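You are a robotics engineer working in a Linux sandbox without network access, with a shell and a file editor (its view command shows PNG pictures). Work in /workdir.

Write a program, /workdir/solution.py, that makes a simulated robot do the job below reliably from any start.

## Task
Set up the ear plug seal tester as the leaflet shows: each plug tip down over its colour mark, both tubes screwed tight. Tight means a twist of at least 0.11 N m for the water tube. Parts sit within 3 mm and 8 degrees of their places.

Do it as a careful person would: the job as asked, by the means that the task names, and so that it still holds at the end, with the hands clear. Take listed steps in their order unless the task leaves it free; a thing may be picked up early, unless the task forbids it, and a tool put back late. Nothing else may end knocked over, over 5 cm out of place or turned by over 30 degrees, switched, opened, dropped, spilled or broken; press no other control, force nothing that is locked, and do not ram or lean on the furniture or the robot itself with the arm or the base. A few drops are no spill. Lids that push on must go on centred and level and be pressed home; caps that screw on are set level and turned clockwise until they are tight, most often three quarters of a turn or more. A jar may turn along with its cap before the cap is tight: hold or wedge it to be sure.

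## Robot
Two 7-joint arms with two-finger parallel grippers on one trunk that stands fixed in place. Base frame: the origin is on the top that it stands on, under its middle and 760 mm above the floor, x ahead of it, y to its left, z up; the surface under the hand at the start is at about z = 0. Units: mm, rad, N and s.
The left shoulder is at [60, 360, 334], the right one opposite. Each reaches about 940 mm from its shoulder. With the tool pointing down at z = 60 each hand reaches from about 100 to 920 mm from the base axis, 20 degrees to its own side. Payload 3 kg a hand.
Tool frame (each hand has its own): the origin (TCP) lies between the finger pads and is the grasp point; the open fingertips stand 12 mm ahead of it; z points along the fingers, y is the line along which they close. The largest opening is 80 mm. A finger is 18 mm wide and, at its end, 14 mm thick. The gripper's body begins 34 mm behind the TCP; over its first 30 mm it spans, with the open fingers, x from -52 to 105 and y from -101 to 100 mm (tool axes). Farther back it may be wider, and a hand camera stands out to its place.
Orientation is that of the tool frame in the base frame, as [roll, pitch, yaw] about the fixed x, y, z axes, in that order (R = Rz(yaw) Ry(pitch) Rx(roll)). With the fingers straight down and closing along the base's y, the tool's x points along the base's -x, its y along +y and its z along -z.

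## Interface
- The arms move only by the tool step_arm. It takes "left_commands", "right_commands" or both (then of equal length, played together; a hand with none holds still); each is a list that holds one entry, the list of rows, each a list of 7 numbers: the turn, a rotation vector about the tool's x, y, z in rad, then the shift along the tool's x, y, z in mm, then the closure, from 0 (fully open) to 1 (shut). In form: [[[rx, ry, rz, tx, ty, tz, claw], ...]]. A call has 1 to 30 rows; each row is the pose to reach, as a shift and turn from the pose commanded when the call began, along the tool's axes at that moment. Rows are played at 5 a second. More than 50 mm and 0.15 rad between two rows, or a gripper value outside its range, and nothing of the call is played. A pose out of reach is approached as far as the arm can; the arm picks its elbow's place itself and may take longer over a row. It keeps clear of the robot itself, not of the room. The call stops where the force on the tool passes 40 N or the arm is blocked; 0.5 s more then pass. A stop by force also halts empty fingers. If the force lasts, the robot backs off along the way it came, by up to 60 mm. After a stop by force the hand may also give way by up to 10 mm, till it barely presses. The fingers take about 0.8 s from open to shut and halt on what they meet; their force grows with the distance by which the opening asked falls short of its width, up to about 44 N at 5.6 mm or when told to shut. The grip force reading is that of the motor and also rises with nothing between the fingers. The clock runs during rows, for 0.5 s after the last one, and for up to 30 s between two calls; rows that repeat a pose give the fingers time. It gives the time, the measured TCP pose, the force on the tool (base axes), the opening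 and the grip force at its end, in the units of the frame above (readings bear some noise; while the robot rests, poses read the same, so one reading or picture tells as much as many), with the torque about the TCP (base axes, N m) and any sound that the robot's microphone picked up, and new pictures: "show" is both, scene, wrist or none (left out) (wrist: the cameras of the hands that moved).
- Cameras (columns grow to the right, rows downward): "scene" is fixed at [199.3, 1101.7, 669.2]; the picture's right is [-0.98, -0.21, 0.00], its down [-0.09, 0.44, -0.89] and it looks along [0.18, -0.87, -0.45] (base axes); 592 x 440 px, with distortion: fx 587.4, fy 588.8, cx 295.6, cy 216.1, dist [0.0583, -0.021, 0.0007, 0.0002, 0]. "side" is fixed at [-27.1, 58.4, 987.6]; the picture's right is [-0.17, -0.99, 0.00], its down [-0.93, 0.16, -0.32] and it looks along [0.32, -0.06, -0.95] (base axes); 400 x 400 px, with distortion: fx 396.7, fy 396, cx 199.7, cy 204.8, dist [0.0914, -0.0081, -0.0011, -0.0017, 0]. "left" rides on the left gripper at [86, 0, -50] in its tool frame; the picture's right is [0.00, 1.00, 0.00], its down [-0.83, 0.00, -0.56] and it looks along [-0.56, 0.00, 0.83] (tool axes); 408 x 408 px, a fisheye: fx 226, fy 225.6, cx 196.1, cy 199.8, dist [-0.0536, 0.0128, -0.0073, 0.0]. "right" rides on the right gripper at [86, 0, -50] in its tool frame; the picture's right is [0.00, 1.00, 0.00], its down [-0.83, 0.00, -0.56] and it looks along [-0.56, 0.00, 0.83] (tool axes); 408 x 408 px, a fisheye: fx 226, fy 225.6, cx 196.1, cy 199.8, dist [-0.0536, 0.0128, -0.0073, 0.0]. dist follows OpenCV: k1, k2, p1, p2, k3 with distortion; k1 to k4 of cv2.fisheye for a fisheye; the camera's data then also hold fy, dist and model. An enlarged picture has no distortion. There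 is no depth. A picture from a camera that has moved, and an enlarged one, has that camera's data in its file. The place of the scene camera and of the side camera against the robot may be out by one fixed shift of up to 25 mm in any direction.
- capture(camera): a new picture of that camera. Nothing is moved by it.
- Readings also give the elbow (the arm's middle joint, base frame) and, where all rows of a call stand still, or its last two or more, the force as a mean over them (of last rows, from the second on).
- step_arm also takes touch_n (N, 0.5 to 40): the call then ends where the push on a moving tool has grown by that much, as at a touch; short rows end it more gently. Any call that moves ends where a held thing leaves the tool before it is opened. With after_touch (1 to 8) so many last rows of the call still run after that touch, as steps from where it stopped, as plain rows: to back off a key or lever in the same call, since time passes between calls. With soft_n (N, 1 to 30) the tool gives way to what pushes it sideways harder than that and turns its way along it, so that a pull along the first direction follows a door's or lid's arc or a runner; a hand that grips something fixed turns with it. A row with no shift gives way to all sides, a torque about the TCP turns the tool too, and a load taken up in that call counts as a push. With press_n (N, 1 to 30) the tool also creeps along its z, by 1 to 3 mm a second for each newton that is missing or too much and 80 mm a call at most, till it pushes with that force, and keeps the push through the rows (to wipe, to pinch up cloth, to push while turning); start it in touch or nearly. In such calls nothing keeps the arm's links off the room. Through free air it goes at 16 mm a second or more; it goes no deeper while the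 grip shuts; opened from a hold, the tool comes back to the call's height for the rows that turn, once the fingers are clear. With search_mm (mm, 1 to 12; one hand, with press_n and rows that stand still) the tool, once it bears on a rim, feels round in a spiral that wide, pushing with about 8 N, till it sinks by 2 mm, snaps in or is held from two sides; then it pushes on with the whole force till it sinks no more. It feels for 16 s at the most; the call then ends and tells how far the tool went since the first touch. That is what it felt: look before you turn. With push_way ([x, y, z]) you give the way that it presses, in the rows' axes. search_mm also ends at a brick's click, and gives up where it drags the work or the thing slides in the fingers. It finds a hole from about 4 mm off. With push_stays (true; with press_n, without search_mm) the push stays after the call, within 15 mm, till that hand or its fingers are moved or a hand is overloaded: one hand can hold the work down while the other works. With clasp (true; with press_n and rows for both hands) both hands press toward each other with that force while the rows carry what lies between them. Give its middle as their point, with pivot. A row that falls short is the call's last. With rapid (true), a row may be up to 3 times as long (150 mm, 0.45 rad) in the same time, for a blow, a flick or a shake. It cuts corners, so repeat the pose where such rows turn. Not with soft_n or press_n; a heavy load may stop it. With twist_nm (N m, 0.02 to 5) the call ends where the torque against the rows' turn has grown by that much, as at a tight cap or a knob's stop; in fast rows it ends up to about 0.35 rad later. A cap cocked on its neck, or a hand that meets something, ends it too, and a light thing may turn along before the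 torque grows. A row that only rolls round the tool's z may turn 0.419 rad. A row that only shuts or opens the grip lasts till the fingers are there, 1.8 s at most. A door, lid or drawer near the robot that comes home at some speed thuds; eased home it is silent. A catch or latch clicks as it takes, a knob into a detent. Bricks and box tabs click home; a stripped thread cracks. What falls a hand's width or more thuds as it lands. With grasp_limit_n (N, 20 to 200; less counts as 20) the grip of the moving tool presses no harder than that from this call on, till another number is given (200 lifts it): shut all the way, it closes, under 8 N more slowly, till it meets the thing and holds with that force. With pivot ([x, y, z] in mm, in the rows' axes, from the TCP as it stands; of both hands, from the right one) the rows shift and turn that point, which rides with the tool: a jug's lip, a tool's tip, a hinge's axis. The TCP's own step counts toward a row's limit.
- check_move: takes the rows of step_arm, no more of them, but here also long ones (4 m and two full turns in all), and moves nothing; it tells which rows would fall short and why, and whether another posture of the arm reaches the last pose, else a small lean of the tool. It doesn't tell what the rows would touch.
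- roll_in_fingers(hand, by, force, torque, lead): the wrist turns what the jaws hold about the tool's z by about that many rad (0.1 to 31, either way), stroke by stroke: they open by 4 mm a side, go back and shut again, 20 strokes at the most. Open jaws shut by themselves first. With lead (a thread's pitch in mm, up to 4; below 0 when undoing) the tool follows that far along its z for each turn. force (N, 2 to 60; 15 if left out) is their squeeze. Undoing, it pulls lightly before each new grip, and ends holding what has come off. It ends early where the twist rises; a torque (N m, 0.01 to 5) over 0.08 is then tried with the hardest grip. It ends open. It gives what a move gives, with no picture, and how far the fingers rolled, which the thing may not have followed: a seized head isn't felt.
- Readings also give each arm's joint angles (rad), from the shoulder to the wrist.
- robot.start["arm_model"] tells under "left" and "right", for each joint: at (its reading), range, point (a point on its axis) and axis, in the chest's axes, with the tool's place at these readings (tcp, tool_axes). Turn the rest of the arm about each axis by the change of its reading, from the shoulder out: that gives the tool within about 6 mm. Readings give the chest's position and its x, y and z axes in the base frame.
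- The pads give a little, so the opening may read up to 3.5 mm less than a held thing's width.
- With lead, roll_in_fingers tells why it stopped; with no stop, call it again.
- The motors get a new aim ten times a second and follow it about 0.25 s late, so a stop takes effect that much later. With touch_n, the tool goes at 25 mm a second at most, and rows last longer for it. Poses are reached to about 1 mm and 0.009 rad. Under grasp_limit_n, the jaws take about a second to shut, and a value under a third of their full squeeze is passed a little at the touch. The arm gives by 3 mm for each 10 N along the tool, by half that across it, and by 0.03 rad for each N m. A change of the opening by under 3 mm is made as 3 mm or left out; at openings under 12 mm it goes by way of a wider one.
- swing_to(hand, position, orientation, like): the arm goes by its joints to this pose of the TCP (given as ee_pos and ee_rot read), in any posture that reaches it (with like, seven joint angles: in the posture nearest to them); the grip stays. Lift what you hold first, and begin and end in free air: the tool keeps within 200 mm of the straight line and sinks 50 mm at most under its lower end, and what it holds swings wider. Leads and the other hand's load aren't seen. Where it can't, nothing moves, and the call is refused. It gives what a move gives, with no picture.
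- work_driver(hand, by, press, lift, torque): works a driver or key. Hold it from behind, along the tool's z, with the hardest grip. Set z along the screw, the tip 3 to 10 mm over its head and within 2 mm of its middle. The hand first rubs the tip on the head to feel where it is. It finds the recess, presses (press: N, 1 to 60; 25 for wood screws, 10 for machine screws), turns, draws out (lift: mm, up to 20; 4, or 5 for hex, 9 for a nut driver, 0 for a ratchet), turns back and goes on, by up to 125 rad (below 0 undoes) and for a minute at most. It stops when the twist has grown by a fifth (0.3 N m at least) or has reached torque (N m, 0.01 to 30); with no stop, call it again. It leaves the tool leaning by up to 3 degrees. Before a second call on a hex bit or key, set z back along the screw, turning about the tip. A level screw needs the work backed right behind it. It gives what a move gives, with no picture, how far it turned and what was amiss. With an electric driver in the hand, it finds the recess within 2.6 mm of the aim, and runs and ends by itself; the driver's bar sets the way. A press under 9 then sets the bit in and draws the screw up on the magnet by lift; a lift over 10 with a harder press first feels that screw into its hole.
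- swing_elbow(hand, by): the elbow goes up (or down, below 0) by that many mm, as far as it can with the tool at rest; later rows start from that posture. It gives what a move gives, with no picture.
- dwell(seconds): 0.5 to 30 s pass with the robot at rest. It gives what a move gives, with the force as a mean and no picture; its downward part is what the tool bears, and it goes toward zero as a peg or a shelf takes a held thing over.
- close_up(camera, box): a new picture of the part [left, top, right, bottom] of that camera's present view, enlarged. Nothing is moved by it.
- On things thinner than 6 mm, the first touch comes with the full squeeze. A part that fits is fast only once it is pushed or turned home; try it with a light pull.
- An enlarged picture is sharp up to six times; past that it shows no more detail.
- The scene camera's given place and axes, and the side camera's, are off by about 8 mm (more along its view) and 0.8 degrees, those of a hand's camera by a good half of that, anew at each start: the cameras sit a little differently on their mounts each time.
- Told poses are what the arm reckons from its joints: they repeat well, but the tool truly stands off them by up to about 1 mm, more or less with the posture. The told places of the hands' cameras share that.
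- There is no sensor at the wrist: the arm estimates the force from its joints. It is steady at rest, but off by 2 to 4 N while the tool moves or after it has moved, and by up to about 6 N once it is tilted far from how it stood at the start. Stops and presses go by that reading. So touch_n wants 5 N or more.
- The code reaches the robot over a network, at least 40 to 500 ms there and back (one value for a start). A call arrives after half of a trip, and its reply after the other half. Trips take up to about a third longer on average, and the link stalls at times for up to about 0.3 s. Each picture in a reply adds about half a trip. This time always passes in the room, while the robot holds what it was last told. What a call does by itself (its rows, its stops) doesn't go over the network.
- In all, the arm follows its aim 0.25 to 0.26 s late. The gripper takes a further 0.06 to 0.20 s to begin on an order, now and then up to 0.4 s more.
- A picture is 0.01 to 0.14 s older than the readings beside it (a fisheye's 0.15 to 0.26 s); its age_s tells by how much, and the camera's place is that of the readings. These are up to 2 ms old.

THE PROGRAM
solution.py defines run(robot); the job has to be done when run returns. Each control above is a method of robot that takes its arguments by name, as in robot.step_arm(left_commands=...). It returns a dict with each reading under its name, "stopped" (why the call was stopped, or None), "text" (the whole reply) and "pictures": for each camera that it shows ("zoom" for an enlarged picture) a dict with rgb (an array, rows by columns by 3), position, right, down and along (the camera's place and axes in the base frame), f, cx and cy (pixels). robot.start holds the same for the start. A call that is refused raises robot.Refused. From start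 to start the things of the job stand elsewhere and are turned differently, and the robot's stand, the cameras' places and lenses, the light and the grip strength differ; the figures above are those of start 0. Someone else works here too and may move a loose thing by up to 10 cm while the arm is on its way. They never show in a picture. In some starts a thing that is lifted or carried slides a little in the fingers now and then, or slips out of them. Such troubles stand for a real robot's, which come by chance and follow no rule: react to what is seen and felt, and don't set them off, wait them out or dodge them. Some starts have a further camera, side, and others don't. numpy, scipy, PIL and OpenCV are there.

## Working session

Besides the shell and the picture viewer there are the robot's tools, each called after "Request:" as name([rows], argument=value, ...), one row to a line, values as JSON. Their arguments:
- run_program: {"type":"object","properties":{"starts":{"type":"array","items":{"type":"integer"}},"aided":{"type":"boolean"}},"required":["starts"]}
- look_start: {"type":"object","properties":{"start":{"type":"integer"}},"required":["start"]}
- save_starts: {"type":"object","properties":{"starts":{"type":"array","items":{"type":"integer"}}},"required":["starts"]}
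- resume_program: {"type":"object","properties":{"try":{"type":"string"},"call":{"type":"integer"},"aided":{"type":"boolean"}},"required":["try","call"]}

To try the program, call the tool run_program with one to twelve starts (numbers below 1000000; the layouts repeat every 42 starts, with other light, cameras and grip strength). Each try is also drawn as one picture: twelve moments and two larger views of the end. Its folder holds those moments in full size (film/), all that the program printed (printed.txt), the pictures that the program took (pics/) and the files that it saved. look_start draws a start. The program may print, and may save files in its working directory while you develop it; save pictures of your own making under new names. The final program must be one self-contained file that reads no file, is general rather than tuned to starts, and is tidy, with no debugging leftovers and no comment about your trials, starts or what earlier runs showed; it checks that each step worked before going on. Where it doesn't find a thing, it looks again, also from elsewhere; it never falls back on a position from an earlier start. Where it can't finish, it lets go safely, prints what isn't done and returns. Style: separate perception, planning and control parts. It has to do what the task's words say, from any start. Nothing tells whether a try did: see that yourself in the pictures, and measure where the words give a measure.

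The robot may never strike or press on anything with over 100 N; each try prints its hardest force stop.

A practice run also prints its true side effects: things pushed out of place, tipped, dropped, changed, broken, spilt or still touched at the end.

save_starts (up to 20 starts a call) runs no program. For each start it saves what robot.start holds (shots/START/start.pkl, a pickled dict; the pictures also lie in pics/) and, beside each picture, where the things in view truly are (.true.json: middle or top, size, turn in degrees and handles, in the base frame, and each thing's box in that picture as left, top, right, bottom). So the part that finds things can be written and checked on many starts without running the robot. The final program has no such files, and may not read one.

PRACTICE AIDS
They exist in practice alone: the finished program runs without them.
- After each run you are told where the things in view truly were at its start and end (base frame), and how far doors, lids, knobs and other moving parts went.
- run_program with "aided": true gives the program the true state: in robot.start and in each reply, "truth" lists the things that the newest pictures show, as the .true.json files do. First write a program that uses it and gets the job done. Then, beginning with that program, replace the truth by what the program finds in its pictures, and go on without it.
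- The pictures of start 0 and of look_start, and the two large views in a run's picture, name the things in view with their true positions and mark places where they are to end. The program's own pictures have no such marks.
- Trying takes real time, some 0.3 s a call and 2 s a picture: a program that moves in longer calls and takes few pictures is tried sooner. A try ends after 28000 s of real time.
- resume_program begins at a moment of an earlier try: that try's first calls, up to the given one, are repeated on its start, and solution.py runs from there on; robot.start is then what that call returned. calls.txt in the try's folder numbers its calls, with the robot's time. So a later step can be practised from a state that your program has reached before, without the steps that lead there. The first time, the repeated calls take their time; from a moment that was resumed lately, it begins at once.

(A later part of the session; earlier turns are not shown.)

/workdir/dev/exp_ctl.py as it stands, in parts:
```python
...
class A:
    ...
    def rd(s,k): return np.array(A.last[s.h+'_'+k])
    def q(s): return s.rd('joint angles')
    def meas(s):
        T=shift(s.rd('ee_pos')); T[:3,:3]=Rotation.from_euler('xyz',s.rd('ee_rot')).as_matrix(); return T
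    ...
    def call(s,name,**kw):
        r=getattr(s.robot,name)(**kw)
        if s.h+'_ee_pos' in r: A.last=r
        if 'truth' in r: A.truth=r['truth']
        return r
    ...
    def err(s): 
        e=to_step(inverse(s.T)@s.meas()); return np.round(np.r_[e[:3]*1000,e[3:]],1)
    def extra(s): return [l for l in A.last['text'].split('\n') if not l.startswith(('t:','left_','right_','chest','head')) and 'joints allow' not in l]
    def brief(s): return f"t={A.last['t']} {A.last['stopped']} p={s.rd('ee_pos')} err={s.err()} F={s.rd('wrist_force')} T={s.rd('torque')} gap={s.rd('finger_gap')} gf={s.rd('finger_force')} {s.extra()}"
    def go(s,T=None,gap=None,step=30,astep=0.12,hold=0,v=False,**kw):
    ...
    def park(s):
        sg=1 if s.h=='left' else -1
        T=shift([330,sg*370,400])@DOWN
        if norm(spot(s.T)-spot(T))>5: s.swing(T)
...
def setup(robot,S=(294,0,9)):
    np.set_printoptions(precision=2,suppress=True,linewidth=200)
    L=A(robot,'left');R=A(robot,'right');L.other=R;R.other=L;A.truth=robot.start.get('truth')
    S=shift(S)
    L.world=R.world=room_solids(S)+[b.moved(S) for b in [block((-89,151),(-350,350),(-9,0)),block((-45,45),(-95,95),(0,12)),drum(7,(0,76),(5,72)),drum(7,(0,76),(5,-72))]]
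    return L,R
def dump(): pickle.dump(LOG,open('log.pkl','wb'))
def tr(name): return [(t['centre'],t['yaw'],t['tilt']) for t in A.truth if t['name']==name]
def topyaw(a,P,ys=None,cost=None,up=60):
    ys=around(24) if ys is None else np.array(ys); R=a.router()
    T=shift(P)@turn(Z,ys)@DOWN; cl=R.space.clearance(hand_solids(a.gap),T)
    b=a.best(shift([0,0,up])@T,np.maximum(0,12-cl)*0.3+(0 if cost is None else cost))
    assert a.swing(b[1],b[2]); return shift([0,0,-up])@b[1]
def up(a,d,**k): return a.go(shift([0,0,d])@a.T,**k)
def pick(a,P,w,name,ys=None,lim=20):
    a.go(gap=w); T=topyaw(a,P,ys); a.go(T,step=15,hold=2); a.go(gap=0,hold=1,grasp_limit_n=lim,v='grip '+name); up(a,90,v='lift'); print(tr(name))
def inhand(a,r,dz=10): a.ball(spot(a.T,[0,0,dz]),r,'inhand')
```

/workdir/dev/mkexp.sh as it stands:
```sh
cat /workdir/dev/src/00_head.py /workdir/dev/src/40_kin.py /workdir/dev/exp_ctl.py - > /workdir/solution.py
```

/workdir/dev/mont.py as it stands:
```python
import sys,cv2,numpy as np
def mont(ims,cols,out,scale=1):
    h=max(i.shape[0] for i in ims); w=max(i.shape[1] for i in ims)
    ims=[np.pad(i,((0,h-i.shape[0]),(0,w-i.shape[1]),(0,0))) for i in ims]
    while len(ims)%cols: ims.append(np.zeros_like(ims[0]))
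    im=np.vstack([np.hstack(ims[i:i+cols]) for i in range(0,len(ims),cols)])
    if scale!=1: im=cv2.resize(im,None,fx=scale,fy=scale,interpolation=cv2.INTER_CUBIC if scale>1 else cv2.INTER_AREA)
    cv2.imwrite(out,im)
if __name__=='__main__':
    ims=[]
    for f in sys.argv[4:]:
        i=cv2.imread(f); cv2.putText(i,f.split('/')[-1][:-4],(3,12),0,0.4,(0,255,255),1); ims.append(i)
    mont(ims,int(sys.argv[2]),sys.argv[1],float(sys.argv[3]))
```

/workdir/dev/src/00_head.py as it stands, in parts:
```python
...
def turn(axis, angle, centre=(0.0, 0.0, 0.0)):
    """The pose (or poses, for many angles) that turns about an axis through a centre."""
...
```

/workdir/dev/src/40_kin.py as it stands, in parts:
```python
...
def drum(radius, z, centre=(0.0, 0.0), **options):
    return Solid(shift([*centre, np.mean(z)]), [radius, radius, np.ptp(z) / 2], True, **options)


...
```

Request:
run_program(starts=[1], aided=true)

```text
start 1: the program ran to its end; ended at 203 s after 74 calls; force stops 0; side effects: tester tube is still touched; picture: runs/009_start1/film.png
truly, at the start (base frame, mm): tester deck middle [381.0, 230.0, 27.0], turned -90.0 degrees; drip cup middle [302.0, 329.0, 29.0], turned -4.0 degrees; model ear canal middle [499.0, -135.0, 15.0], turned 57.0 degrees; test ear plug middle [200.0, -217.0, 15.0], turned 132.0 degrees; drip cup middle [240.0, 287.0, 29.0], turned 158.0 degrees; model ear canal middle [394.0, -249.0, 24.0], turned 60.0 degrees; test ear plug middle [377.0, -342.0, 24.0], turned -10.0 degrees; water tube middle [332.0, -146.0, 46.0], turned 6.0 degrees; water tube middle [308.0, -297.0, 46.0], turned 110.0 degrees; tester leaflet middle [560.0, 135.0, 133.0], turned -90.0 degrees; usb plug middle [540.0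, -426.0, 47.0], turned -154.0 degrees; right key middle [552.0, -481.0, 58.0], slid to -0.0 (shut 0.0, open 1.0); laptop power plug middle [463.0, -468.0, 78.0], turned -154.0 degrees; esc key middle [540.0, -499.0, 64.0], slid to -0.0 (shut 0.0, open 1.0); enter key middle [521.0, -502.0, 71.0], slid to -0.0 (shut 0.0, open 1.0); down key middle [560.0, -498.0, 58.0], slid to -0.0 (shut 0.0, open 1.0)
truly, at the end (base frame, mm): tester deck middle [296.0, 0.0, 116.0], turned -90.0 degrees; drip cup middle [302.0, 329.0, 29.0], turned -4.0 degrees; model ear canal middle [499.0, -135.0, 15.0], turned 57.0 degrees; test ear plug middle [200.0, -217.0, 15.0], turned 132.0 degrees; drip cup middle [240.0, 287.0, 29.0], turned 158.0 degrees; model ear canal middle [392.0, -194.0, 24.0], turned 30.0 degrees; test ear plug middle [297.0, -34.0, 33.0], turned 63.0 degrees; water tube middle [297.0, -34.0, 153.0], turned 24.0 degrees; water tube middle [308.0, -297.0, 46.0], turned 110.0 degrees; tester stand middle [294.0, 0.0, 47.0], turned -90.0 degrees; blue parts board middle [325.0, 0.0, 14.0], turned -90.0 degrees; tester leaflet middle [560.0, 135.0, 133.0], turned -90.0 degrees; demonstration ear block middle [265.0, 484.0, 21.0], turned -90.0 degrees; ear plug case lid middle [653.0, -137.0, 28.0], turned to 26.0 degrees (shut 0.0, open 170.0); ear plug case middle [655.0, -136.0, 8.0], turned -73.0 degrees; right mouse button middle [448.0, -404.0, 25.0], slid to -0.0 (shut 0.0, open 1.0)
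truly, parts that move: right key slides from 0 (shut) to 1 (open) mm: -0 at the start, -0 to -0 on the way, -0 at the end; esc key slides from 0 (shut) to 1 (open) mm: -0 at the start, -0 to -0 on the way, -0 at the end; enter key slides from 0 (shut) to 1 (open) mm: -0 at the start, -0 to -0 on the way, -0 at the end; down key slides from 0 (shut) to 1 (open) mm: -0 at the start, -0 to -0 on the way, -0 at the end; slash key slides from 0 (shut) to 1 (open) mm: -0 at the start, -0 to -0 on the way, -0 at the end; camera swivel arm turns from -90 (shut) to 90 (open) degrees: -0 at the start, -0 to -0 on the way, -0 at the end; camera head turns from -45 (shut) to 45 (open) degrees: -0 at the start, -0 to -0 on the way, -0 at the end; right mouse button slides from 0 (shut) to 1 (open) mm: -0 at the start, -0 to -0 on the way, -0 at the end
-0.09  0.06] gap=24.5 gf=0.1 []
GO up t=89.0 None p=[296.6 -34.2 167.2] err=[ 0.6 -2.   0.4  0.3  0.3 -0.2] F=[0.1 0.8 0.3] T=[-0.03 -0.07  0.03] gap=24.5 gf=0.1 []
[([200.0, -217.0, 15.0], 132.0, 0), ([297.0, -34.0, 33.0], 63.0, 0)]
GO grip water tube t=94.7 None p=[ 331.8 -146.    70.1] err=[-1.6 -2.  -1.4  0.1  0.2 -0.1] F=[-1.1  1.7  0.7] T=[ 0.   -0.25  0.12] gap=33.2 gf=37.2 []
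GO lift t=95.8 None p=[ 331.8 -145.8  159.7] err=[-1.6  0.  -1.4 -0.1  0.3  0.3] F=[-0.5  1.3 -0.1] T=[-0.02 -0.01 -0.03] gap=33.2 gf=36.8 []
[([332.0, -146.0, 136.0], 6.0, 0), ([308.0, -297.0, 46.0], 110.0, 0)]
[([332.0, -146.0, 135.0], 6.0, 0), ([308.0, -297.0, 46.0], 110.0, 0)]
GO over t=99.0 None p=[297.2 -33.7 175.4] err=[ 0.6  3.  -1.6 -0.3 -0.1 -0.4] F=[-0.8  0.8  0. ] T=[-0.03 -0.26  0.03] gap=33.2 gf=37.1 []
[([297.0, -34.0, 151.0], 21.0, 0), ([308.0, -297.0, 46.0], 110.0, 0)]
GO insert t=103.1 stopped in row 18 (right hand): the force on the tool changed by as much as was asked; the commanded pose now lies on the row's line, as far along as the tool got p=[297.3 -33.6 144.2] err=[ -1.6   0.   -1.6  -0.5  -0.2 -11.2] F=[-0.9  1.1  1.6] T=[ 0.13 -0.05  0.  ] gap=33.2 gf=36.7 ["stopped in row 18 (right hand): the force on the tool changed by as much as was asked; the commanded pose now lies on the row's line, as far along as the tool got"]
[([297.0, -34.0, 120.0], 21.0, 0), ([308.0, -297.0, 46.0], 110.0, 0)]
t=132.7 None p=[297.  -33.9 142.2] err=[ 0.  0. -0. -0.  0.  0.] F=[-0.1  1.  -1.2] T=[-0.1   0.06  0.06] gap=51.5 gf=0.0 ['fingers rolled: 6.301', 'strokes: 4'] [([297.0, -34.0, 118.0], 20.0, 0), ([308.0, -297.0, 46.0], 110.0, 0)]
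t=163.1 None p=[296.1 -34.5 139.9] err=[ 0. -0.  0. -0.  0.  0.] F=[-1.   0.7  1.1] T=[ 0.03 -0.09  0.1 ] gap=51.5 gf=0.0 ['fingers rolled: 6.301', 'strokes: 4'] [([297.0, -34.0, 116.0], 18.0, 0), ([308.0, -297.0, 46.0], 110.0, 0)]
t=201.6 the twist at the wrist rose to the torque asked for p=[296.5 -35.4 137.7] err=[ 0.  0. -0.  0.  0.  0.] F=[-1.2 -0.2  0.2] T=[ 0.14 -0.13 -0.06] gap=51.8 gf=0.0 ['fingers rolled: 5.655', 'strokes: 5', 'stopped: the twist at the wrist rose to the torque asked for'] [([297.0, -34.0, 114.0], 24.0, 0), ([308.0, -297.0, 46.0], 110.0, 0)]
GO up t=203.1 None p=[295.9 -35.4 197.6] err=[ 1.  -0.  -0.   0.2  0.6  0.1] F=[-0.2  0.6 -1.4] T=[-0.04 -0.03 -0.03] gap=32.0 gf=37.2 []
[([297.0, -34.0, 153.0], 24.0, 0), ([308.0, -297.0, 46.0], 110.0, 0)] [([294.0, 0.0, 47.0], -90.0, 0)] [([296.0, 0.0, 116.0], -90.0, 0)]
```

```bash
cd /workdir; cut -c1-420 $(ls -d runs/*/ | tail -1)printed.txt | tr -s ' '
```

```text
GO grip tester deck t=11.9 None p=[381.2 229.8 28.4] err=[ 3.6 -4. -0.2 -0.2 0.2 -0.4] F=[ 0.5 -1.2 1.8] T=[ 0.18 -0.03 0.13] gap=47.5 gf=37.3 []
GO lift t=13.1 None p=[380.6 230.5 118. ] err=[ 3.6 -4. 1.8 0.5 -0.4 0. ] F=[ 1.1 -0.8 -0.8] T=[ 0.14 0.1 -0.07] gap=47.5 gf=37.0 []
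[([381.0, 230.0, 117.0], -90.0, 0)]
[([381.0, 230.0, 117.0], -90.0, 0)]
swing None dq 1.75 dt 3.5 wall 3.0 qerr [-0.2 0.01 0.2 -0. 0.02 0. -0.01] [ 1.6 -2. -0.2 -0.2 -0.2 -0.1] []
GO over t=18.6 None p=[297.2 0.7 101. ] err=[ 1.6 -2. -0.2 0.7 0.2 0. ] F=[ 1.1 -0.8 -0.5] T=[0.07 0. 0. ] gap=47.2 gf=36.2 []
[([298.0, 0.0, 95.0], -90.0, 0)]
GO insert t=19.7 stopped in row 2 (left hand): the force on the tool changed by as much as was asked; the commanded pose now lies on the row's line, as far along as the tool got p=[296.6 0.3 100.4] err=[ 1.6 -2. -0.2 0.3 -0.4 -27.4] F=[ 0.8 -2. -0.9] T=[ 0.25 0.07 -0.03] gap=47.2 gf=35.6 ["stopped in row 2 (left hand): the force on the tool changed by as much as was asked; the commanded pose now lies on th
[([298.0, 0.0, 94.0], -90.0, 0)]
GO press t=22.5 None p=[296.5 -0.4 83.3] err=[ 2. -2. 2. -0.7 -0.1 17.1] F=[-0.8 1.5 8.3] T=[0.4 0.07 0.15] gap=47.2 gf=35.7 []
[([297.0, 0.0, 77.0], -90.0, 0)]
GO open t=24.1 None p=[296.5 -0.3 83.3] err=[-0. 2. -2. 0.1 -0. -0. ] F=[ 1.4 -0.3 0.9] T=[0.04 0.14 0.09] gap=66.2 gf=0.2 []
GO up t=25.2 None p=[296.5 0.1 150.2] err=[-2. 2. -2. 0.5 0. 3.1] F=[ 0.6 -1.1 0. ] T=[ 0.2 -0.11 0.03] gap=66.2 gf=0.0 []
[([297.0, 0.0, 77.0], -90.0, 0)]
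GO grip model ear canal t=37.5 None p=[ 394.2 -249. 38.9] err=[-0.6 0. -0.4 -0.1 -0.2 0.1] F=[-1.1 1.2 0. ] T=[-0.01 -0.11 0.04] gap=0.0 gf=19.6 []
GO lift t=38.7 None p=[ 393.5 -248.9 129. ] err=[ 1.6 -2. 1.6 0.2 0.5 0. ] F=[-1.6 0.4 -0.4] T=[-0.04 -0.1 -0.05] gap=0.0 gf=19.9 []
[([499.0, -135.0, 15.0], 57.0, 0), ([392.0, -194.0, 24.0], 30.0, 0)]
[([499.0, -135.0, 15.0], 57.0, 0), ([392.0, -194.0, 24.0], 30.0, 0)]
GO over t=42.9 None p=[297. -33.9 119.4] err=[-3.6 -2. 2.2 -0.1 0. -0.4] F=[-0.8 0.3 -0.1] T=[ 0.05 -0.1 0.13] gap=0.0 gf=20.1 []
[([499.0, -135.0, 15.0], 57.0, 0), ([392.0, -194.0, 24.0], 30.0, 0)]
GO insert t=46.0 stopped in row 12 (right hand): the force on the tool changed by as much as was asked; the commanded pose now lies on the row's line, as far along as the tool got p=[297.3 -33.3 99.3] err=[-3.6 -2. 2.2 -0.7 -0.3 -6.3] F=[-0.1 0.6 1.2] T=[0.15 0.04 0. ] gap=0.0 gf=19.9 ["stopped in row 12 (right hand): the force on the tool changed by as much as was asked; the commanded pose now lies on the row'
[([499.0, -135.0, 15.0], 57.0, 0), ([392.0, -194.0, 24.0], 30.0, 0)]
GO press t=48.8 None p=[297.3 -33.3 99.1] err=[ 2. -3. -1. 0. -0. 0.2] F=[-4.3 -1.8 19.6] T=[ 0.13 0.12 -0.04] gap=0.0 gf=19.8 []
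[([499.0, -135.0, 15.0], 57.0, 0), ([392.0, -194.0, 24.0], 30.0, 0)]
GO open t=51.3 None p=[297.2 -33.4 99.3] err=[-0. 1. -2. 0.1 0.1 -0.2] F=[-1. 0.6 0.2] T=[-0.04 -0.06 0.18] gap=43.8 gf=0.0 []
GO up t=52.4 None p=[296.5 -33.7 152.2] err=[ 0. -0. 0. 0.4 0.8 6.9] F=[-1.1 -0.3 -0.5] T=[ 0.22 -0.18 0. ] gap=43.8 gf=0.2 []
[([499.0, -135.0, 15.0], 57.0, 0), ([392.0, -194.0, 24.0], 30.0, 0)]
GO grip test ear plug t=60.4 None p=[ 376.8 -342.2 39. ] err=[-1.6 0. -1.8 0.2 -0.1 -0. ] F=[-1.2 1.4 2.2] T=[-0.05 -0.19 0.07] gap=4.2 gf=18.6 []
GO lift t=61.7 None p=[ 376.2 -342. 128.6] err=[-1.6 0. -1.8 0.8 0.2 0.4] F=[-0.1 -0.1 0.1] T=[ 0.14 -0.04 0.17] gap=4.5 gf=19.8 []
[([200.0, -217.0, 15.0], 132.0, 0), ([377.0, -342.0, 113.0], -4.0, 0)]
[([200.0, -217.0, 15.0], 132.0, 0), ([377.0, -342.0, 113.0], -4.0, 0)]
GO over t=66.1 None p=[297.1 -34.2 128.3] err=[-1.6 3. 1.4 0.2 -0.1 -0.3] F=[0.4 0.4 1. ] T=[0.02 0.08 0.14] gap=4.5 gf=21.2 []
[([200.0, -217.0, 15.0], 132.0, 0), ([297.0, -34.0, 113.0], 56.0, 0)]
GO step t=67.6 None p=[297. -34.4 126.1] err=[-1.6 3. 1.4 0.4 -0.1 -0.1] F=[-0.8 0.3 0.8] T=[-0.01 -0.16 0.14] gap=4.5 gf=20.0 []
[([200.0, -217.0, 15.0], 132.0, 0), ([297.0, -34.0, 111.0], 56.0, 0)]
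GO step t=68.9 None p=[296.8 -34.3 124.5] err=[-1.6 3. 1.4 0.3 0.1 -0.5] F=[-1.1 0.7 0.7] T=[ 0.02 -0.23 0.1 ] gap=4.5 gf=20.1 []
[([200.0, -217.0, 15.0], 132.0, 0), ([297.0, -34.0, 109.0], 56.0, 0)]
GO step t=70.3 None p=[296.7 -34.2 122.3] err=[-1.6 3. 1.4 0.3 0.2 -0.3] F=[-1.3 0.8 1.2] T=[ 0.07 -0.14 0.17] gap=4.5 gf=20.3 []
[([200.0, -217.0, 15.0], 132.0, 0), ([297.0, -34.0, 107.0], 56.0, 0)]
GO step t=71.7 None p=[296.9 -34.3 119.9] err=[-1.6 3. 1.4 0.3 0. 0.1] F=[-0.5 0.6 0.5] T=[ 0.07 -0.03 0.04] gap=4.5 gf=19.7 []
[([200.0, -217.0, 15.0], 132.0, 0), ([297.0, -34.0, 105.0], 56.0, 0)]
GO step t=73.0 None p=[296.8 -34.4 117.9] err=[-1.6 3. 1.4 0.4 0.1 0.1] F=[0.2 0.7 1.2] T=[0. 0.08 0.19] gap=4.5 gf=20.4 []
[([200.0, -217.0, 15.0], 132.0, 0), ([297.0, -34.0, 103.0], 56.0, 0)]
GO step t=74.4 None p=[296.7 -34.3 116.3] err=[-1.6 3. 1.4 0.4 0.2 -0.3] F=[-0.1 0.8 0.6] T=[-0.1 0.08 0.11] gap=4.5 gf=20.2 []
[([200.0, -217.0, 15.0], 132.0, 0), ([297.0, -34.0, 101.0], 56.0, 0)]
GO step t=75.7 None p=[296.8 -34.3 114.2] err=[-1.6 3. 1.4 0.3 0.1 -0.2] F=[-0.4 0. 0.5] T=[ 0.13 -0.03 0.01] gap=4.5 gf=19.7 []
[([200.0, -217.0, 15.0], 132.0, 0), ([297.0, -34.0, 99.0], 56.0, 0)]
GO step t=77.1 None p=[297. -34.1 112. ] err=[-1.6 3. 1.4 0.1 -0. 0. ] F=[-0.7 0.3 1. ] T=[-0.02 -0.19 0.03] gap=4.5 gf=19.9 []
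[([200.0, -217.0, 15.0], 132.0, 0), ([297.0, -34.0, 97.0], 56.0, 0)]
GO step t=78.5 None p=[296.9 -34.1 110.1] err=[-1.6 3. 1.4 0.1 0.1 -0.1] F=[-1.1 0. 0.5] T=[ 0.03 -0.22 -0.01] gap=4.5 gf=19.9 []
[([200.0, -217.0, 15.0], 132.0, 0), ([297.0, -34.0, 95.0], 56.0, 0)]
GO step t=79.8 None p=[296.8 -34.4 108. ] err=[-1.6 3. 1.4 0.4 0.1 0. ] F=[-1.1 0.3 -0.2] T=[ 0.08 -0.16 0.05] gap=4.5 gf=19.5 []
[([200.0, -217.0, 15.0], 132.0, 0), ([297.0, -34.0, 93.0], 56.0, 0)]
GO step t=81.2 None p=[296.9 -34.4 106.4] err=[-1.6 3. 1.4 0.4 -0. -0.4] F=[-1.7 1.1 1. ] T=[ 0.01 -0.04 0.11] gap=4.5 gf=20.0 []
[([200.0, -217.0, 15.0], 132.0, 0), ([297.0, -34.0, 91.0], 56.0, 0)]
GO step t=82.6 None p=[296.8 -34.6 104.2] err=[-1.6 3. 1.4 0.6 0. -0.2] F=[-1.2 1.9 0. ] T=[-0.13 0.07 0.1 ] gap=4.5 gf=19.9 []
[([200.0, -217.0, 15.0], 132.0, 0), ([297.0, -34.0, 89.0], 56.0, 0)]
GO pull t=85.0 None p=[297.2 -34.4 110.7] err=[-1.6 3. 1.4 0.3 -0.3 0.3] F=[-1.7 1.2 0.3] T=[-0.09 -0.18 0.06] gap=4.5 gf=20.0 []
[([200.0, -217.0, 15.0], 132.0, 0), ([297.0, -34.0, 96.0], 56.0, 0)]
GO back t=86.8 None p=[297. -34.5 107.4] err=[-1.6 3. 1.4 0.5 -0.1 -0.4] F=[-0.7 0.3 2. ] T=[ 0.08 -0.1 0.07] gap=4.5 gf=20.0 []
[([200.0, -217.0, 15.0], 132.0, 0), ([297.0, -34.0, 92.0], 56.0, 0)]
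GO open t=88.0 None p=[297. -34.5 107.4] err=[-1.6 3. 1.4 0.5 -0.1 -0.4] F=[-0.7 0.3 2. ] T=[ 0.11 -0.09 0.06] gap=24.5 gf=0.1 []
GO up t=89.0 None p=[296.6 -34.2 167.2] err=[ 0.6 -2. 0.4 0.3 0.3 -0.2] F=[0.1 0.8 0.3] T=[-0.03 -0.07 0.03] gap=24.5 gf=0.1 []
[([200.0, -217.0, 15.0], 132.0, 0), ([297.0, -34.0, 33.0], 63.0, 0)]
GO grip water tube t=94.7 None p=[ 331.8 -146. 70.1] err=[-1.6 -2. -1.4 0.1 0.2 -0.1] F=[-1.1 1.7 0.7] T=[ 0. -0.25 0.12] gap=33.2 gf=37.2 []
GO lift t=95.8 None p=[ 331.8 -145.8 159.7] err=[-1.6 0. -1.4 -0.1 0.3 0.3] F=[-0.5 1.3 -0.1] T=[-0.02 -0.01 -0.03] gap=33.2 gf=36.8 []
[([332.0, -146.0, 136.0], 6.0, 0), ([308.0, -297.0, 46.0], 110.0, 0)]
[([332.0, -146.0, 135.0], 6.0, 0), ([308.0, -297.0, 46.0], 110.0, 0)]
GO over t=99.0 None p=[297.2 -33.7 175.4] err=[ 0.6 3. -1.6 -0.3 -0.1 -0.4] F=[-0.8 0.8 0. ] T=[-0.03 -0.26 0.03] gap=33.2 gf=37.1 []
[([297.0, -34.0, 151.0], 21.0, 0), ([308.0, -297.0, 46.0], 110.0, 0)]
GO insert t=103.1 stopped in row 18 (right hand): the force on the tool changed by as much as was asked; the commanded pose now lies on the row's line, as far along as the tool got p=[297.3 -33.6 144.2] err=[ -1.6 0. -1.6 -0.5 -0.2 -11.2] F=[-0.9 1.1 1.6] T=[ 0.13 -0.05 0. ] gap=33.2 gf=36.7 ["stopped in row 18 (right hand): the force on the tool changed by as much as was asked; the commanded pose now lies 
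[([297.0, -34.0, 120.0], 21.0, 0), ([308.0, -297.0, 46.0], 110.0, 0)]
t=132.7 None p=[297. -33.9 142.2] err=[ 0. 0. -0. -0. 0. 0.] F=[-0.1 1. -1.2] T=[-0.1 0.06 0.06] gap=51.5 gf=0.0 ['fingers rolled: 6.301', 'strokes: 4'] [([297.0, -34.0, 118.0], 20.0, 0), ([308.0, -297.0, 46.0], 110.0, 0)]
t=163.1 None p=[296.1 -34.5 139.9] err=[ 0. -0. 0. -0. 0. 0.] F=[-1. 0.7 1.1] T=[ 0.03 -0.09 0.1 ] gap=51.5 gf=0.0 ['fingers rolled: 6.301', 'strokes: 4'] [([297.0, -34.0, 116.0], 18.0, 0), ([308.0, -297.0, 46.0], 110.0, 0)]
t=201.6 the twist at the wrist rose to the torque asked for p=[296.5 -35.4 137.7] err=[ 0. 0. -0. 0. 0. 0.] F=[-1.2 -0.2 0.2] T=[ 0.14 -0.13 -0.06] gap=51.8 gf=0.0 ['fingers rolled: 5.655', 'strokes: 5', 'stopped: the twist at the wrist rose to the torque asked for'] [([297.0, -34.0, 114.0], 24.0, 0), ([308.0, -297.0, 46.0], 110.0, 0)]
GO up t=203.1 None p=[295.9 -35.4 197.6] err=[ 1. -0. -0. 0.2 0.6 0.1] F=[-0.2 0.6 -1.4] T=[-0.04 -0.03 -0.03] gap=32.0 gf=37.2 []
[([297.0, -34.0, 153.0], 24.0, 0), ([308.0, -297.0, 46.0], 110.0, 0)] [([294.0, 0.0, 47.0], -90.0, 0)] [([296.0, 0.0, 116.0], -90.0, 0)]
```

```bash
cd /workdir; sed -n 14,26p runs/009_start1/calls.txt | cut -c1-60; cd dev; python3 - <<'E'
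s=open('exp_ctl.py').read()
s=s.replace("""{A.last['stopped']} p=""","""p=""").replace(" err={s.err()} F="," e={s.err()[3:]} F=").replace("return [l for l in A.last","return [l[:90] for l in A.last")
s=s.replace("def tr(name): return [(t['centre'],t['yaw'],t['tilt']) for t in A.truth if t['name']==name]","def tr(name): return [[int(v) for v in (*t['centre'],t['yaw'],t['tilt'])] for t in A.truth if t['name']==name]")
open('exp_ctl.py','w').write(s)
E
sh mkexp.sh <<'E'
def run(robot):
    L,R=setup(robot)
    L.world+=[drum(20,(9,83),(332,-146)),drum(20,(9,83),(308,-297))]
    a=R; a.go(gap=44,hold=1); up(a,70); inhand(a,60,70)
    P=min(tr('model ear canal'),key=lambda p:p[0])
    pick(a,[*P[:2],42],44,'model ear canal'); inhand(a,25); print(tr('model ear canal'))
    T=topyaw(a,[297,-34,123],up=40); a.go(T,step=15,hold=3,v='over'); inhand(a,35,25); print(tr('model ear canal'))
    up(a,-26,step=2,touch_n=5,v='insert'); print(tr('model ear canal'))
    for f in (5,12,28): a.go(hold=8,press_n=f,v='press'); print(tr('model ear canal'),tr('tester deck'))
    a.go(gap=44,hold=1,v='open'); up(a,60,v='up'); inhand(a,30,60); print(tr('model ear canal'))
    pick(a,[377,-342,40],24,'test ear plug'); inhand(a,22); print(tr('test ear plug'))
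    T=topyaw(a,[297,-34,131],up=40); a.go(T,step=15,hold=3,v='over'); inhand(a,30,25); print(tr('test ear plug'))
    up(a,-10,step=2)
    for i in range(12):
        up(a,-2,step=1,hold=2,v='step'); print(tr('test ear plug'))
        if a.rd('wrist_force')[2]>22: break
    inhand(a,22)
    a.T=a.meas(); a.go(gap=24,hold=1,v='open'); up(a,60,v='up'); inhand(a,30,70); print(tr('test ear plug'))
    del L.world[-2]
    pick(a,[332,-146,70],54,'water tube',lim=200); print(tr('water tube'))
    T=topyaw(a,[297,-34,180],up=30); a.go(T,step=15,hold=3,v='over'); inhand(a,40,60); print(tr('water tube'))
    up(a,-46,step=2,touch_n=6,v='insert'); print(tr('water tube')); inhand(a,40,60)
    for i in range(6):
        a.go(gap=46,hold=1); room=a.chain.limits[6]-a.q()[6]; print(room)
        a.go(a.T@turn(Z,(room[0]+0.15)/2),astep=0.41);a.go(a.T@turn(Z,(room[0]+0.15)/2),astep=0.41); a.go(gap=0,hold=1,v='shut')
        rows=[[0,0,0.38*k,0,0,0.38*k/np.pi,1] for k in range(1,15)]
        a.call('step_arm',right_commands=[rows],twist_nm=0.25); a.T=a.meas(); print('TURN',a.brief(),tr('water tube'),a.q())
        if A.last['stopped']: break
    for tq in (0.2,0.35):
        a.call('roll_in_fingers',hand='right',by=3,force=20,torque=tq,lead=2); a.T=a.meas(); print(a.brief(),tr('water tube'))
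    up(a,60,gap=52,v='up'); inhand(a,50,90); print(tr('water tube'),tr('tester stand'),tr('tester deck'))
    a.park(); a=L
    pick(a,[302,329,46],56,'drip cup'); inhand(a,35); print(tr('drip cup'))
    dump()
E
```

```text
14 24.1 s step_arm
15 25.2 s step_arm
16 25.3 s close_up
17 29.6 s swing_to
18 30.7 s step_arm
19 33.2 s swing_to
20 35.0 s step_arm
21 37.5 s step_arm
22 38.7 s step_arm
23 38.8 s close_up
24 41.2 s swing_to
25 42.9 s step_arm
26 43.0 s close_up
```

Request:
resume_program(try="runs/009_start1", call=20, aided=true)

```text
start 1: the program ran to its end; ended at 186 s after 84 calls; force stops 0; side effects: tester cup is still touched; picture: runs/010_start1/film.png
truly, at the start (base frame, mm): tester deck middle [381.0, 230.0, 27.0], turned -90.0 degrees; drip cup middle [302.0, 329.0, 29.0], turned -4.0 degrees; model ear canal middle [499.0, -135.0, 15.0], turned 57.0 degrees; test ear plug middle [200.0, -217.0, 15.0], turned 132.0 degrees; drip cup middle [240.0, 287.0, 29.0], turned 158.0 degrees; model ear canal middle [394.0, -249.0, 24.0], turned 60.0 degrees; test ear plug middle [377.0, -342.0, 24.0], turned -10.0 degrees; water tube middle [332.0, -146.0, 46.0], turned 6.0 degrees; water tube middle [308.0, -297.0, 46.0], turned 110.0 degrees; tester leaflet middle [560.0, 135.0, 133.0], turned -90.0 degrees; usb plug middle [540.0, -426.0, 47.0], turned -154.0 degrees; right key middle [552.0, -481.0, 58.0], slid to -0.0 (shut 0.0, open 1.0); laptop power plug middle [463.0, -468.0, 78.0], turned -154.0 degrees; esc key middle [540.0, -499.0, 64.0], slid to -0.0 (shut 0.0, open 1.0); enter key middle [521.0, -502.0, 71.0], slid to -0.0 (shut 0.0, open 1.0); down key middle [560.0, -498.0, 58.0], slid to -0.0 (shut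 0.0, open 1.0)
truly, at the end (base frame, mm): tester deck middle [299.0, 0.0, 77.0], turned -93.0 degrees; drip cup middle [302.0, 329.0, 120.0], turned -4.0 degrees; model ear canal middle [499.0, -135.0, 15.0], turned 57.0 degrees; test ear plug middle [200.0, -217.0, 15.0], turned 132.0 degrees; drip cup middle [240.0, 287.0, 29.0], turned 158.0 degrees; model ear canal middle [297.0, -34.0, 82.0], turned 59.0 degrees; test ear plug middle [297.0, -35.0, 95.0], turned 47.0 degrees; water tube middle [297.0, -34.0, 114.0], turned 20.0 degrees; water tube middle [308.0, -297.0, 46.0], turned 110.0 degrees; demonstration ear block middle [265.0, 484.0, 21.0], turned -90.0 degrees; camera swivel arm middle [306.0, -585.0, 383.0], turned to -0.0 degrees (shut -90.0, open 90.0); pocket camera middle [300.0, -601.0, 334.0], turned -112.0 degrees; small camera plug middle [327.0, -612.0, 299.0], turned -112.0 degrees; mobile phone middle [253.0, -655.0, 324.0], turned -112.0 degrees; table tripod middle [301.0, -578.0, 182.0], turned -90.0 degrees; tester leaflet middle [560.0, 135.0, 133.0], turned -90.0 degrees
truly, parts that move: right key slides from 0 (shut) to 1 (open) mm: -0 at the start, -0 to -0 on the way, -0 at the end; esc key slides from 0 (shut) to 1 (open) mm: -0 at the start, -0 to -0 on the way, -0 at the end; enter key slides from 0 (shut) to 1 (open) mm: -0 at the start, -0 to -0 on the way, -0 at the end; down key slides from 0 (shut) to 1 (open) mm: -0 at the start, -0 to -0 on the way, -0 at the end; slash key slides from 0 (shut) to 1 (open) mm: -0 at the start, -0 to -0 on the way, -0 at the end; camera swivel arm turns from -90 (shut) to 90 (open) degrees: -0 at the start, -0 to -0 on the way, -0 at the end; camera head turns from -45 (shut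) to 45 (open) degrees: -0 at the start, -0 to -0 on the way, -0 at the end; right mouse button slides from 0 (shut) to 1 (open) mm: -0 at the start, -0 to -0 on the way, -0 at the end
, 0]]
[-3.53  2.19]
GO shut t=113.0 p=[296.7 -33.8 143.3] e=[ 0.6 -0.3  0.4] F=[-1.7  1.   0.7] T=[-0.01 -0.15  0.12] gap=33.2 gf=37.0 []
TURN t=116.4 p=[296.6 -34.3 141.7] e=[-0.  0.  0.] F=[-1.2  2.7  0. ] T=[-0.15 -0.2   0.06] gap=33.2 gf=37.0 [] [[297, -35, 119, 77, 0], [308, -297, 46, 110, 0]] [ 0.67 -0.05  0.28  2.72  0.02  0.47  1.81]
[-5.46  0.26]
GO shut t=123.4 p=[296.6 -33.9 141.7] e=[ 0.4 -0.1 -0. ] F=[0.4 0.  1.1] T=[ 0.02 -0.02  0.02] gap=33.5 gf=36.6 []
TURN t=126.8 p=[296.8 -34.2 140.2] e=[ 0. -0.  0.] F=[-0.6  1.4 -0.1] T=[-0.03  0.03  0.08] gap=33.5 gf=36.6 [] [[297, -35, 117, 132, 0], [308, -297, 46, 110, 0]] [ 0.58 -0.05  0.37  2.72  0.03  0.47  1.82]
[-5.47  0.25]
GO shut t=133.5 p=[297.3 -33.7 139.9] e=[0.6 0.3 0.3] F=[-1.2  0.8 -0.5] T=[-0.04 -0.13  0.04] gap=33.5 gf=37.0 []
TURN t=136.9 p=[296.9 -34.1 138.4] e=[ 0.  0. -0.] F=[-1.3  1.   0.8] T=[-0.04 -0.16  0.04] gap=33.5 gf=37.6 [] [[297, -34, 115, -173, 0], [308, -297, 46, 110, 0]] [ 0.52 -0.04  0.43  2.72  0.04  0.47  1.82]
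[-5.45  0.27]
GO shut t=143.2 p=[296.9 -33.6 138.5] e=[ 0.5 -0.2 -0.1] F=[-0.6  0.6  0.6] T=[ 0.12 -0.13 -0.02] gap=33.2 gf=37.0 []
TURN t=146.3 p=[297.2 -33.9 137.7] e=[0. 0. 0.] F=[-0.6  2.3 -0.4] T=[-0.15 -0.02 -0.01] gap=33.5 gf=37.0 ['stopped in row 9 (right hand): the torque grew by the amount asked; the commanded pose is '] [[297, -34, 114, 29, 0], [308, -297, 46, 110, 0]] [ 0.57 -0.04  0.38  2.72  0.03  0.46 -0.6 ]
t=158.4 p=[296.9 -34.  137.4] e=[ 0. -0.  0.] F=[ 0.8 -0.3  0.1] T=[0.14 0.14 0.02] gap=51.5 gf=0.1 ['fingers rolled: 0.035', 'strokes: 2', 'stopped: the twist at the wrist rose to the torque asked for'] [[297, -34, 114, 19, 0], [308, -297, 46, 110, 0]]
t=172.0 p=[296.7 -33.9 137.4] e=[-0. -0.  0.] F=[-1.5  0.2  1.6] T=[ 0.16 -0.16  0.03] gap=51.5 gf=0.0 ['fingers rolled: 0.192', 'strokes: 2', 'stopped: the twist at the wrist rose to the torque asked for'] [[297, -34, 114, 20, 0], [308, -297, 46, 110, 0]]
GO up t=172.9 p=[296.4 -33.7 197.2] e=[0.  0.4 0.2] F=[-0.7  1.2 -0.1] T=[ 0.01 -0.16 -0.04] gap=51.5 gf=0.1 []
[[297, -34, 114, 20, 0], [308, -297, 46, 110, 0]] [[296, 0, 47, -93, 0]] [[299, 0, 77, -93, 0]]
GO grip drip cup t=184.4 p=[302.2 328.7  45.8] e=[0.2 0.3 0.2] F=[ 0.8 -0.9  1. ] T=[0.2  0.   0.09] gap=35.5 gf=17.6 []
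GO lift t=185.7 p=[302.1 329.4 136.4] e=[ 0.1 -0.4 -0.4] F=[ 1.7 -0.5 -0.1] T=[ 0.03  0.15 -0.07] gap=35.5 gf=17.4 []
[[302, 329, 120, -4, 0], [240, 287, 29, 158, 0]]
[[302, 330, 120, -4, 0], [240, 287, 29, 158, 0]]
```

```bash
cd /workdir; d=$(ls -d runs/*/ | tail -1); cut -c1-330 ${d}printed.txt | tr -s ' ' | head -62; python3 dev/mont.py tmp/a.png 4 0.9 $(ls ${d}pics/*zoom.png | tail -12)
```

```text
swing None dq 1.21 dt 2.7 wall 1.7 qerr [-0.76 -0. 0.76 0. -0.02 0. 0.01] [-3.6 4. -1.6 0.5 -0.1 0.3] []
GO grip model ear canal t=44.4 p=[ 391.5 -194.2 42.1] e=[ 0.5 -0.2 -0.1] F=[-0.6 0.7 0.2] T=[-0.02 -0.04 0.12] gap=24.5 gf=18.2 []
GO lift t=45.6 p=[ 391.3 -194.4 131.6] e=[ 0.7 -0.4 0.4] F=[-0.3 0.5 -1.7] T=[-0.09 0.02 0.07] gap=24.2 gf=17.8 []
[[499, -135, 15, 57, 0], [392, -195, 113, 16, 1]]
[[499, -135, 15, 57, 0], [392, -194, 113, 16, 1]]
GO over t=49.6 p=[296.5 -33.9 123.1] e=[ 0.3 0.4 -0.1] F=[-0.4 1.4 0.5] T=[-0.08 -0.07 0.14] gap=24.5 gf=18.1 []
[[499, -135, 15, 57, 0], [297, -33, 105, 61, 1]]
GO insert t=51.1 p=[296.6 -33.8 118.7] e=[ 0.1 0.4 -21.7] F=[-0.3 1.5 1.3] T=[-0.02 -0.13 0.03] gap=24.5 gf=17.6 ['stopped in row 4 (right hand): the force on the tool changed by as much as was asked; the ']
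[[499, -135, 15, 57, 0], [297, -33, 101, 61, 1]]
GO press t=53.5 p=[296.8 -33.9 118.4] e=[-0.1 -0.2 0.3] F=[-0.7 0.7 4.2] T=[-0.01 -0.1 0. ] gap=24.5 gf=17.9 []
[[499, -135, 15, 57, 0], [298, -33, 100, 61, 1]] [[297, 0, 77, -90, 0]]
GO press t=55.8 p=[296.9 -34. 113.8] e=[-0. -0.1 4.6] F=[-0.6 -0.4 0.4] T=[ 0.03 -0.08 -0.02] gap=24.2 gf=17.9 []
[[499, -135, 15, 57, 0], [297, -33, 96, 61, 1]] [[297, 0, 77, -90, 0]]
GO press t=58.2 p=[297.1 -33.6 99.1] e=[-0.4 0.2 14.7] F=[-8.6 -8.1 29.3] T=[-0.02 -0.22 0.06] gap=24.5 gf=18.1 []
[[499, -135, 15, 57, 0], [298, -33, 82, 61, 0]] [[297, 0, 77, -90, 0]]
GO open t=59.9 p=[297.2 -33.7 99.1] e=[-0. -0.1 -0. ] F=[-1.8 0.4 0.6] T=[ 0.05 -0.12 0.03] gap=44.2 gf=0.1 []
GO up t=60.8 p=[297. -34.2 149.8] e=[ 0.5 -0.4 9.3] F=[-0.9 1. -0.7] T=[ 0.08 -0.04 0.08] gap=44.2 gf=0.0 []
[[499, -135, 15, 57, 0], [298, -33, 82, 61, 0]]
GO grip test ear plug t=69.0 p=[ 376.8 -342.4 39.6] e=[ 0.2 -0.4 0.4] F=[-0.6 1.1 1.1] T=[-0.09 -0.1 0.16] gap=4.5 gf=19.4 []
GO lift t=70.1 p=[ 376.9 -341.6 129.5] e=[0.1 0.4 0.5] F=[-1.1 -0.5 0.7] T=[ 0.06 -0.05 0.03] gap=4.5 gf=19.3 []
[[200, -217, 15, 132, 0], [377, -342, 114, -11, 0]]
[[200, -217, 15, 132, 0], [377, -342, 114, -11, 0]]
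GO over t=74.2 p=[296.5 -34.3 131.3] e=[ 0.5 0.3 -0.3] F=[-0.6 -0.6 -0.8] T=[0.13 0.03 0.03] gap=4.5 gf=19.7 []
[[200, -217, 15, 132, 0], [297, -34, 116, 49, 0]]
GO step t=77.3 p=[297.3 -34. 118.9] e=[-0.2 -0.3 0.1] F=[-0.2 0.9 1.1] T=[-0.15 -0.14 0.03] gap=4.5 gf=19.1 []
[[200, -217, 15, 132, 0], [298, -34, 103, 49, 0]]
GO step t=78.6 p=[297.2 -34.2 117.1] e=[ 0.1 -0.3 -0.1] F=[-1.2 -0.4 0.4] T=[ 0.09 -0.16 0.03] gap=4.5 gf=19.1 []
[[200, -217, 15, 132, 0], [297, -34, 102, 49, 0]]
GO step t=80.0 p=[297.3 -34. 115.1] e=[-0.2 -0.3 -0.1] F=[-1.2 0.5 -0.1] T=[ 0.12 -0.18 -0.01] gap=4.5 gf=19.2 []
[[200, -217, 15, 132, 0], [297, -34, 99, 49, 0]]
GO step t=81.4 p=[297.2 -34.3 113.1] e=[ 0.2 -0.3 -0.1] F=[-2. 0.2 0.5] T=[ 0.01 -0.25 0. ] gap=4.5 gf=20.0 []
[[200, -217, 15, 132, 0], [297, -34, 97, 49, 0]]
GO step t=82.7 p=[297.2 -34. 111. ] e=[-0.1 -0.2 0. ] F=[-1.9 -0.1 0.4] T=[-0.02 -0.14 0.02] gap=4.5 gf=19.1 []
[[200, -217, 15, 132, 0], [297, -34, 95, 49, 0]]
GO step t=84.1 p=[297.3 -33.8 110.7] e=[-0.3 -0.2 -1.7] F=[-2.3 -1.2 6.3] T=[-0.04 -0.17 0.02] gap=4.5 gf=19.7 []
[[200, -217, 15, 132, 0], [298, -34, 95, 49, 0]]
GO step t=85.4 p=[297.5 -33.6 110.6] e=[-0.6 -0.2 -3.6] F=[-2.7 -1.6 8.9] T=[-0.06 -0.15 0.01] gap=4.5 gf=19.5 []
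[[200, -217, 15, 132, 0], [298, -34, 95, 49, 0]]
GO step t=86.8 p=[297.5 -33.3 110.4] e=[-0.9 -0.1 -5.4] F=[-1.7 -1.2 15.9] T=[-0.05 -0.15 -0.01] gap=4.5 gf=19.4 []
[[200, -217, 15, 132, 0], [298, -33, 95, 49, 1]]
GO step t=88.2 p=[297.7 -33.2 110.4] e=[-1. -0.2 -7.4] F=[-2.1 -2.3 18.7] T=[-0.04 -0.13 -0.01] gap=4.5 gf=18.8 []
[[200, -217, 15, 132, 0], [298, -33, 95, 49, 1]]
GO step t=89.5 p=[298.2 -32.8 109.5] e=[-1.6 -0.4 -8.5] F=[-2.3 -3.1 22.9] T=[-0.02 -0.06 -0.02] gap=4.5 gf=19.2 []
[[200, -217, 15, 132, 0], [298, -33, 95, 49, 1]]
GO open t=91.6 p=[298.1 -32.8 109.6] e=[ 0. 0.1 -0.1] F=[0. 0.3 1.6] T=[ 0.14 -0.07 0.15] gap=23.5 gf=0.1 []
GO up t=92.6 p=[296.6 -33.9 161.1] e=[1.8 0.8 8.4] F=[ 0. 0.4 -0.3] T=[ 0.08 -0.03 -0.01] gap=23.5 gf=0.1 []
[[200, -217, 15, 132, 0], [298, -33, 95, 49, 0]]
GO grip water tube t=98.3 p=[ 331.7 -145.7 70. ] e=[-0. 0.4 0. ] F=[-0.4 0.7 1.2] T=[ 0.02 -0.04 -0.04] gap=33.0 gf=37.8 []
GO lift t=99.5 p=[ 331.7 -145.7 160.5] e=[-0. 0.4 -0.5] F=[ 0.8 0.9 -0.9] T=[-0.11 0.12 -0.01] gap=33.0 gf=36.7 []
[[332, -146, 137, 6, 0], [308, -297, 46, 110, 0]]
[[332, -146, 137, 6, 0], [308, -297, 46, 110, 0]]
GO over t=102.6 p=[296.9 -34.3 179.8] e=[ 0.3 -0.1 0.2] F=[-0.4 1.4 0.1] T=[ 0.01 -0.02 0.03] gap=33.0 gf=37.1 []
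[[297, -34, 156, 21, 0], [308, -297, 46, 110, 0]]
GO insert t=107.2 p=[296.8 -34.5 143.7] e=[ 0.5 -0.1 -9.7] F=[-0.7 1.2 2.1] T=[-0.08 -0.02 0.15] gap=33.0 gf=37.3 ['stopped in row 20 (right hand): the force on the tool changed by as much as was asked; the']
[[297, -34, 120, 21, 0], [308, -297, 46, 110, 0]]
[-3.53 2.19]
GO shut t=113.0 p=[296.7 -33.8 143.3] e=[ 0.6 -0.3 0.4] F=[-1.7 1. 0.7] T=[-0.01 -0.15 0.12] gap=33.2 gf=37.0 []
TURN t=116.4 p=[296.6 -34.3 141.7] e=[-0. 0. 0.] F=[-1.2 2.7 0. ] T=[-0.15 -0.2 0.06] gap=33.2 gf=37.0 [] [[297, -35, 119, 77, 0], [308, -297, 46, 110, 0]] [ 0.67 -0.05 0.28 2.72 0.02 0.47 1.81]
[-5.46 0.26]
GO shut t=123.4 p=[296.6 -33.9 141.7] e=[ 0.4 -0.1 -0. ] F=[0.4 0. 1.1] T=[ 0.02 -0.02 0.02] gap=33.5 gf=36.6 []
TURN t=126.8 p=[296.8 -34.2 140.2] e=[ 0. -0. 0.] F=[-0.6 1.4 -0.1] T=[-0.03 0.03 0.08] gap=33.5 gf=36.6 [] [[297, -35, 117, 132, 0], [308, -297, 46, 110, 0]] [ 0.58 -0.05 0.37 2.72 0.03 0.47 1.82]
[-5.47 0.25]
```

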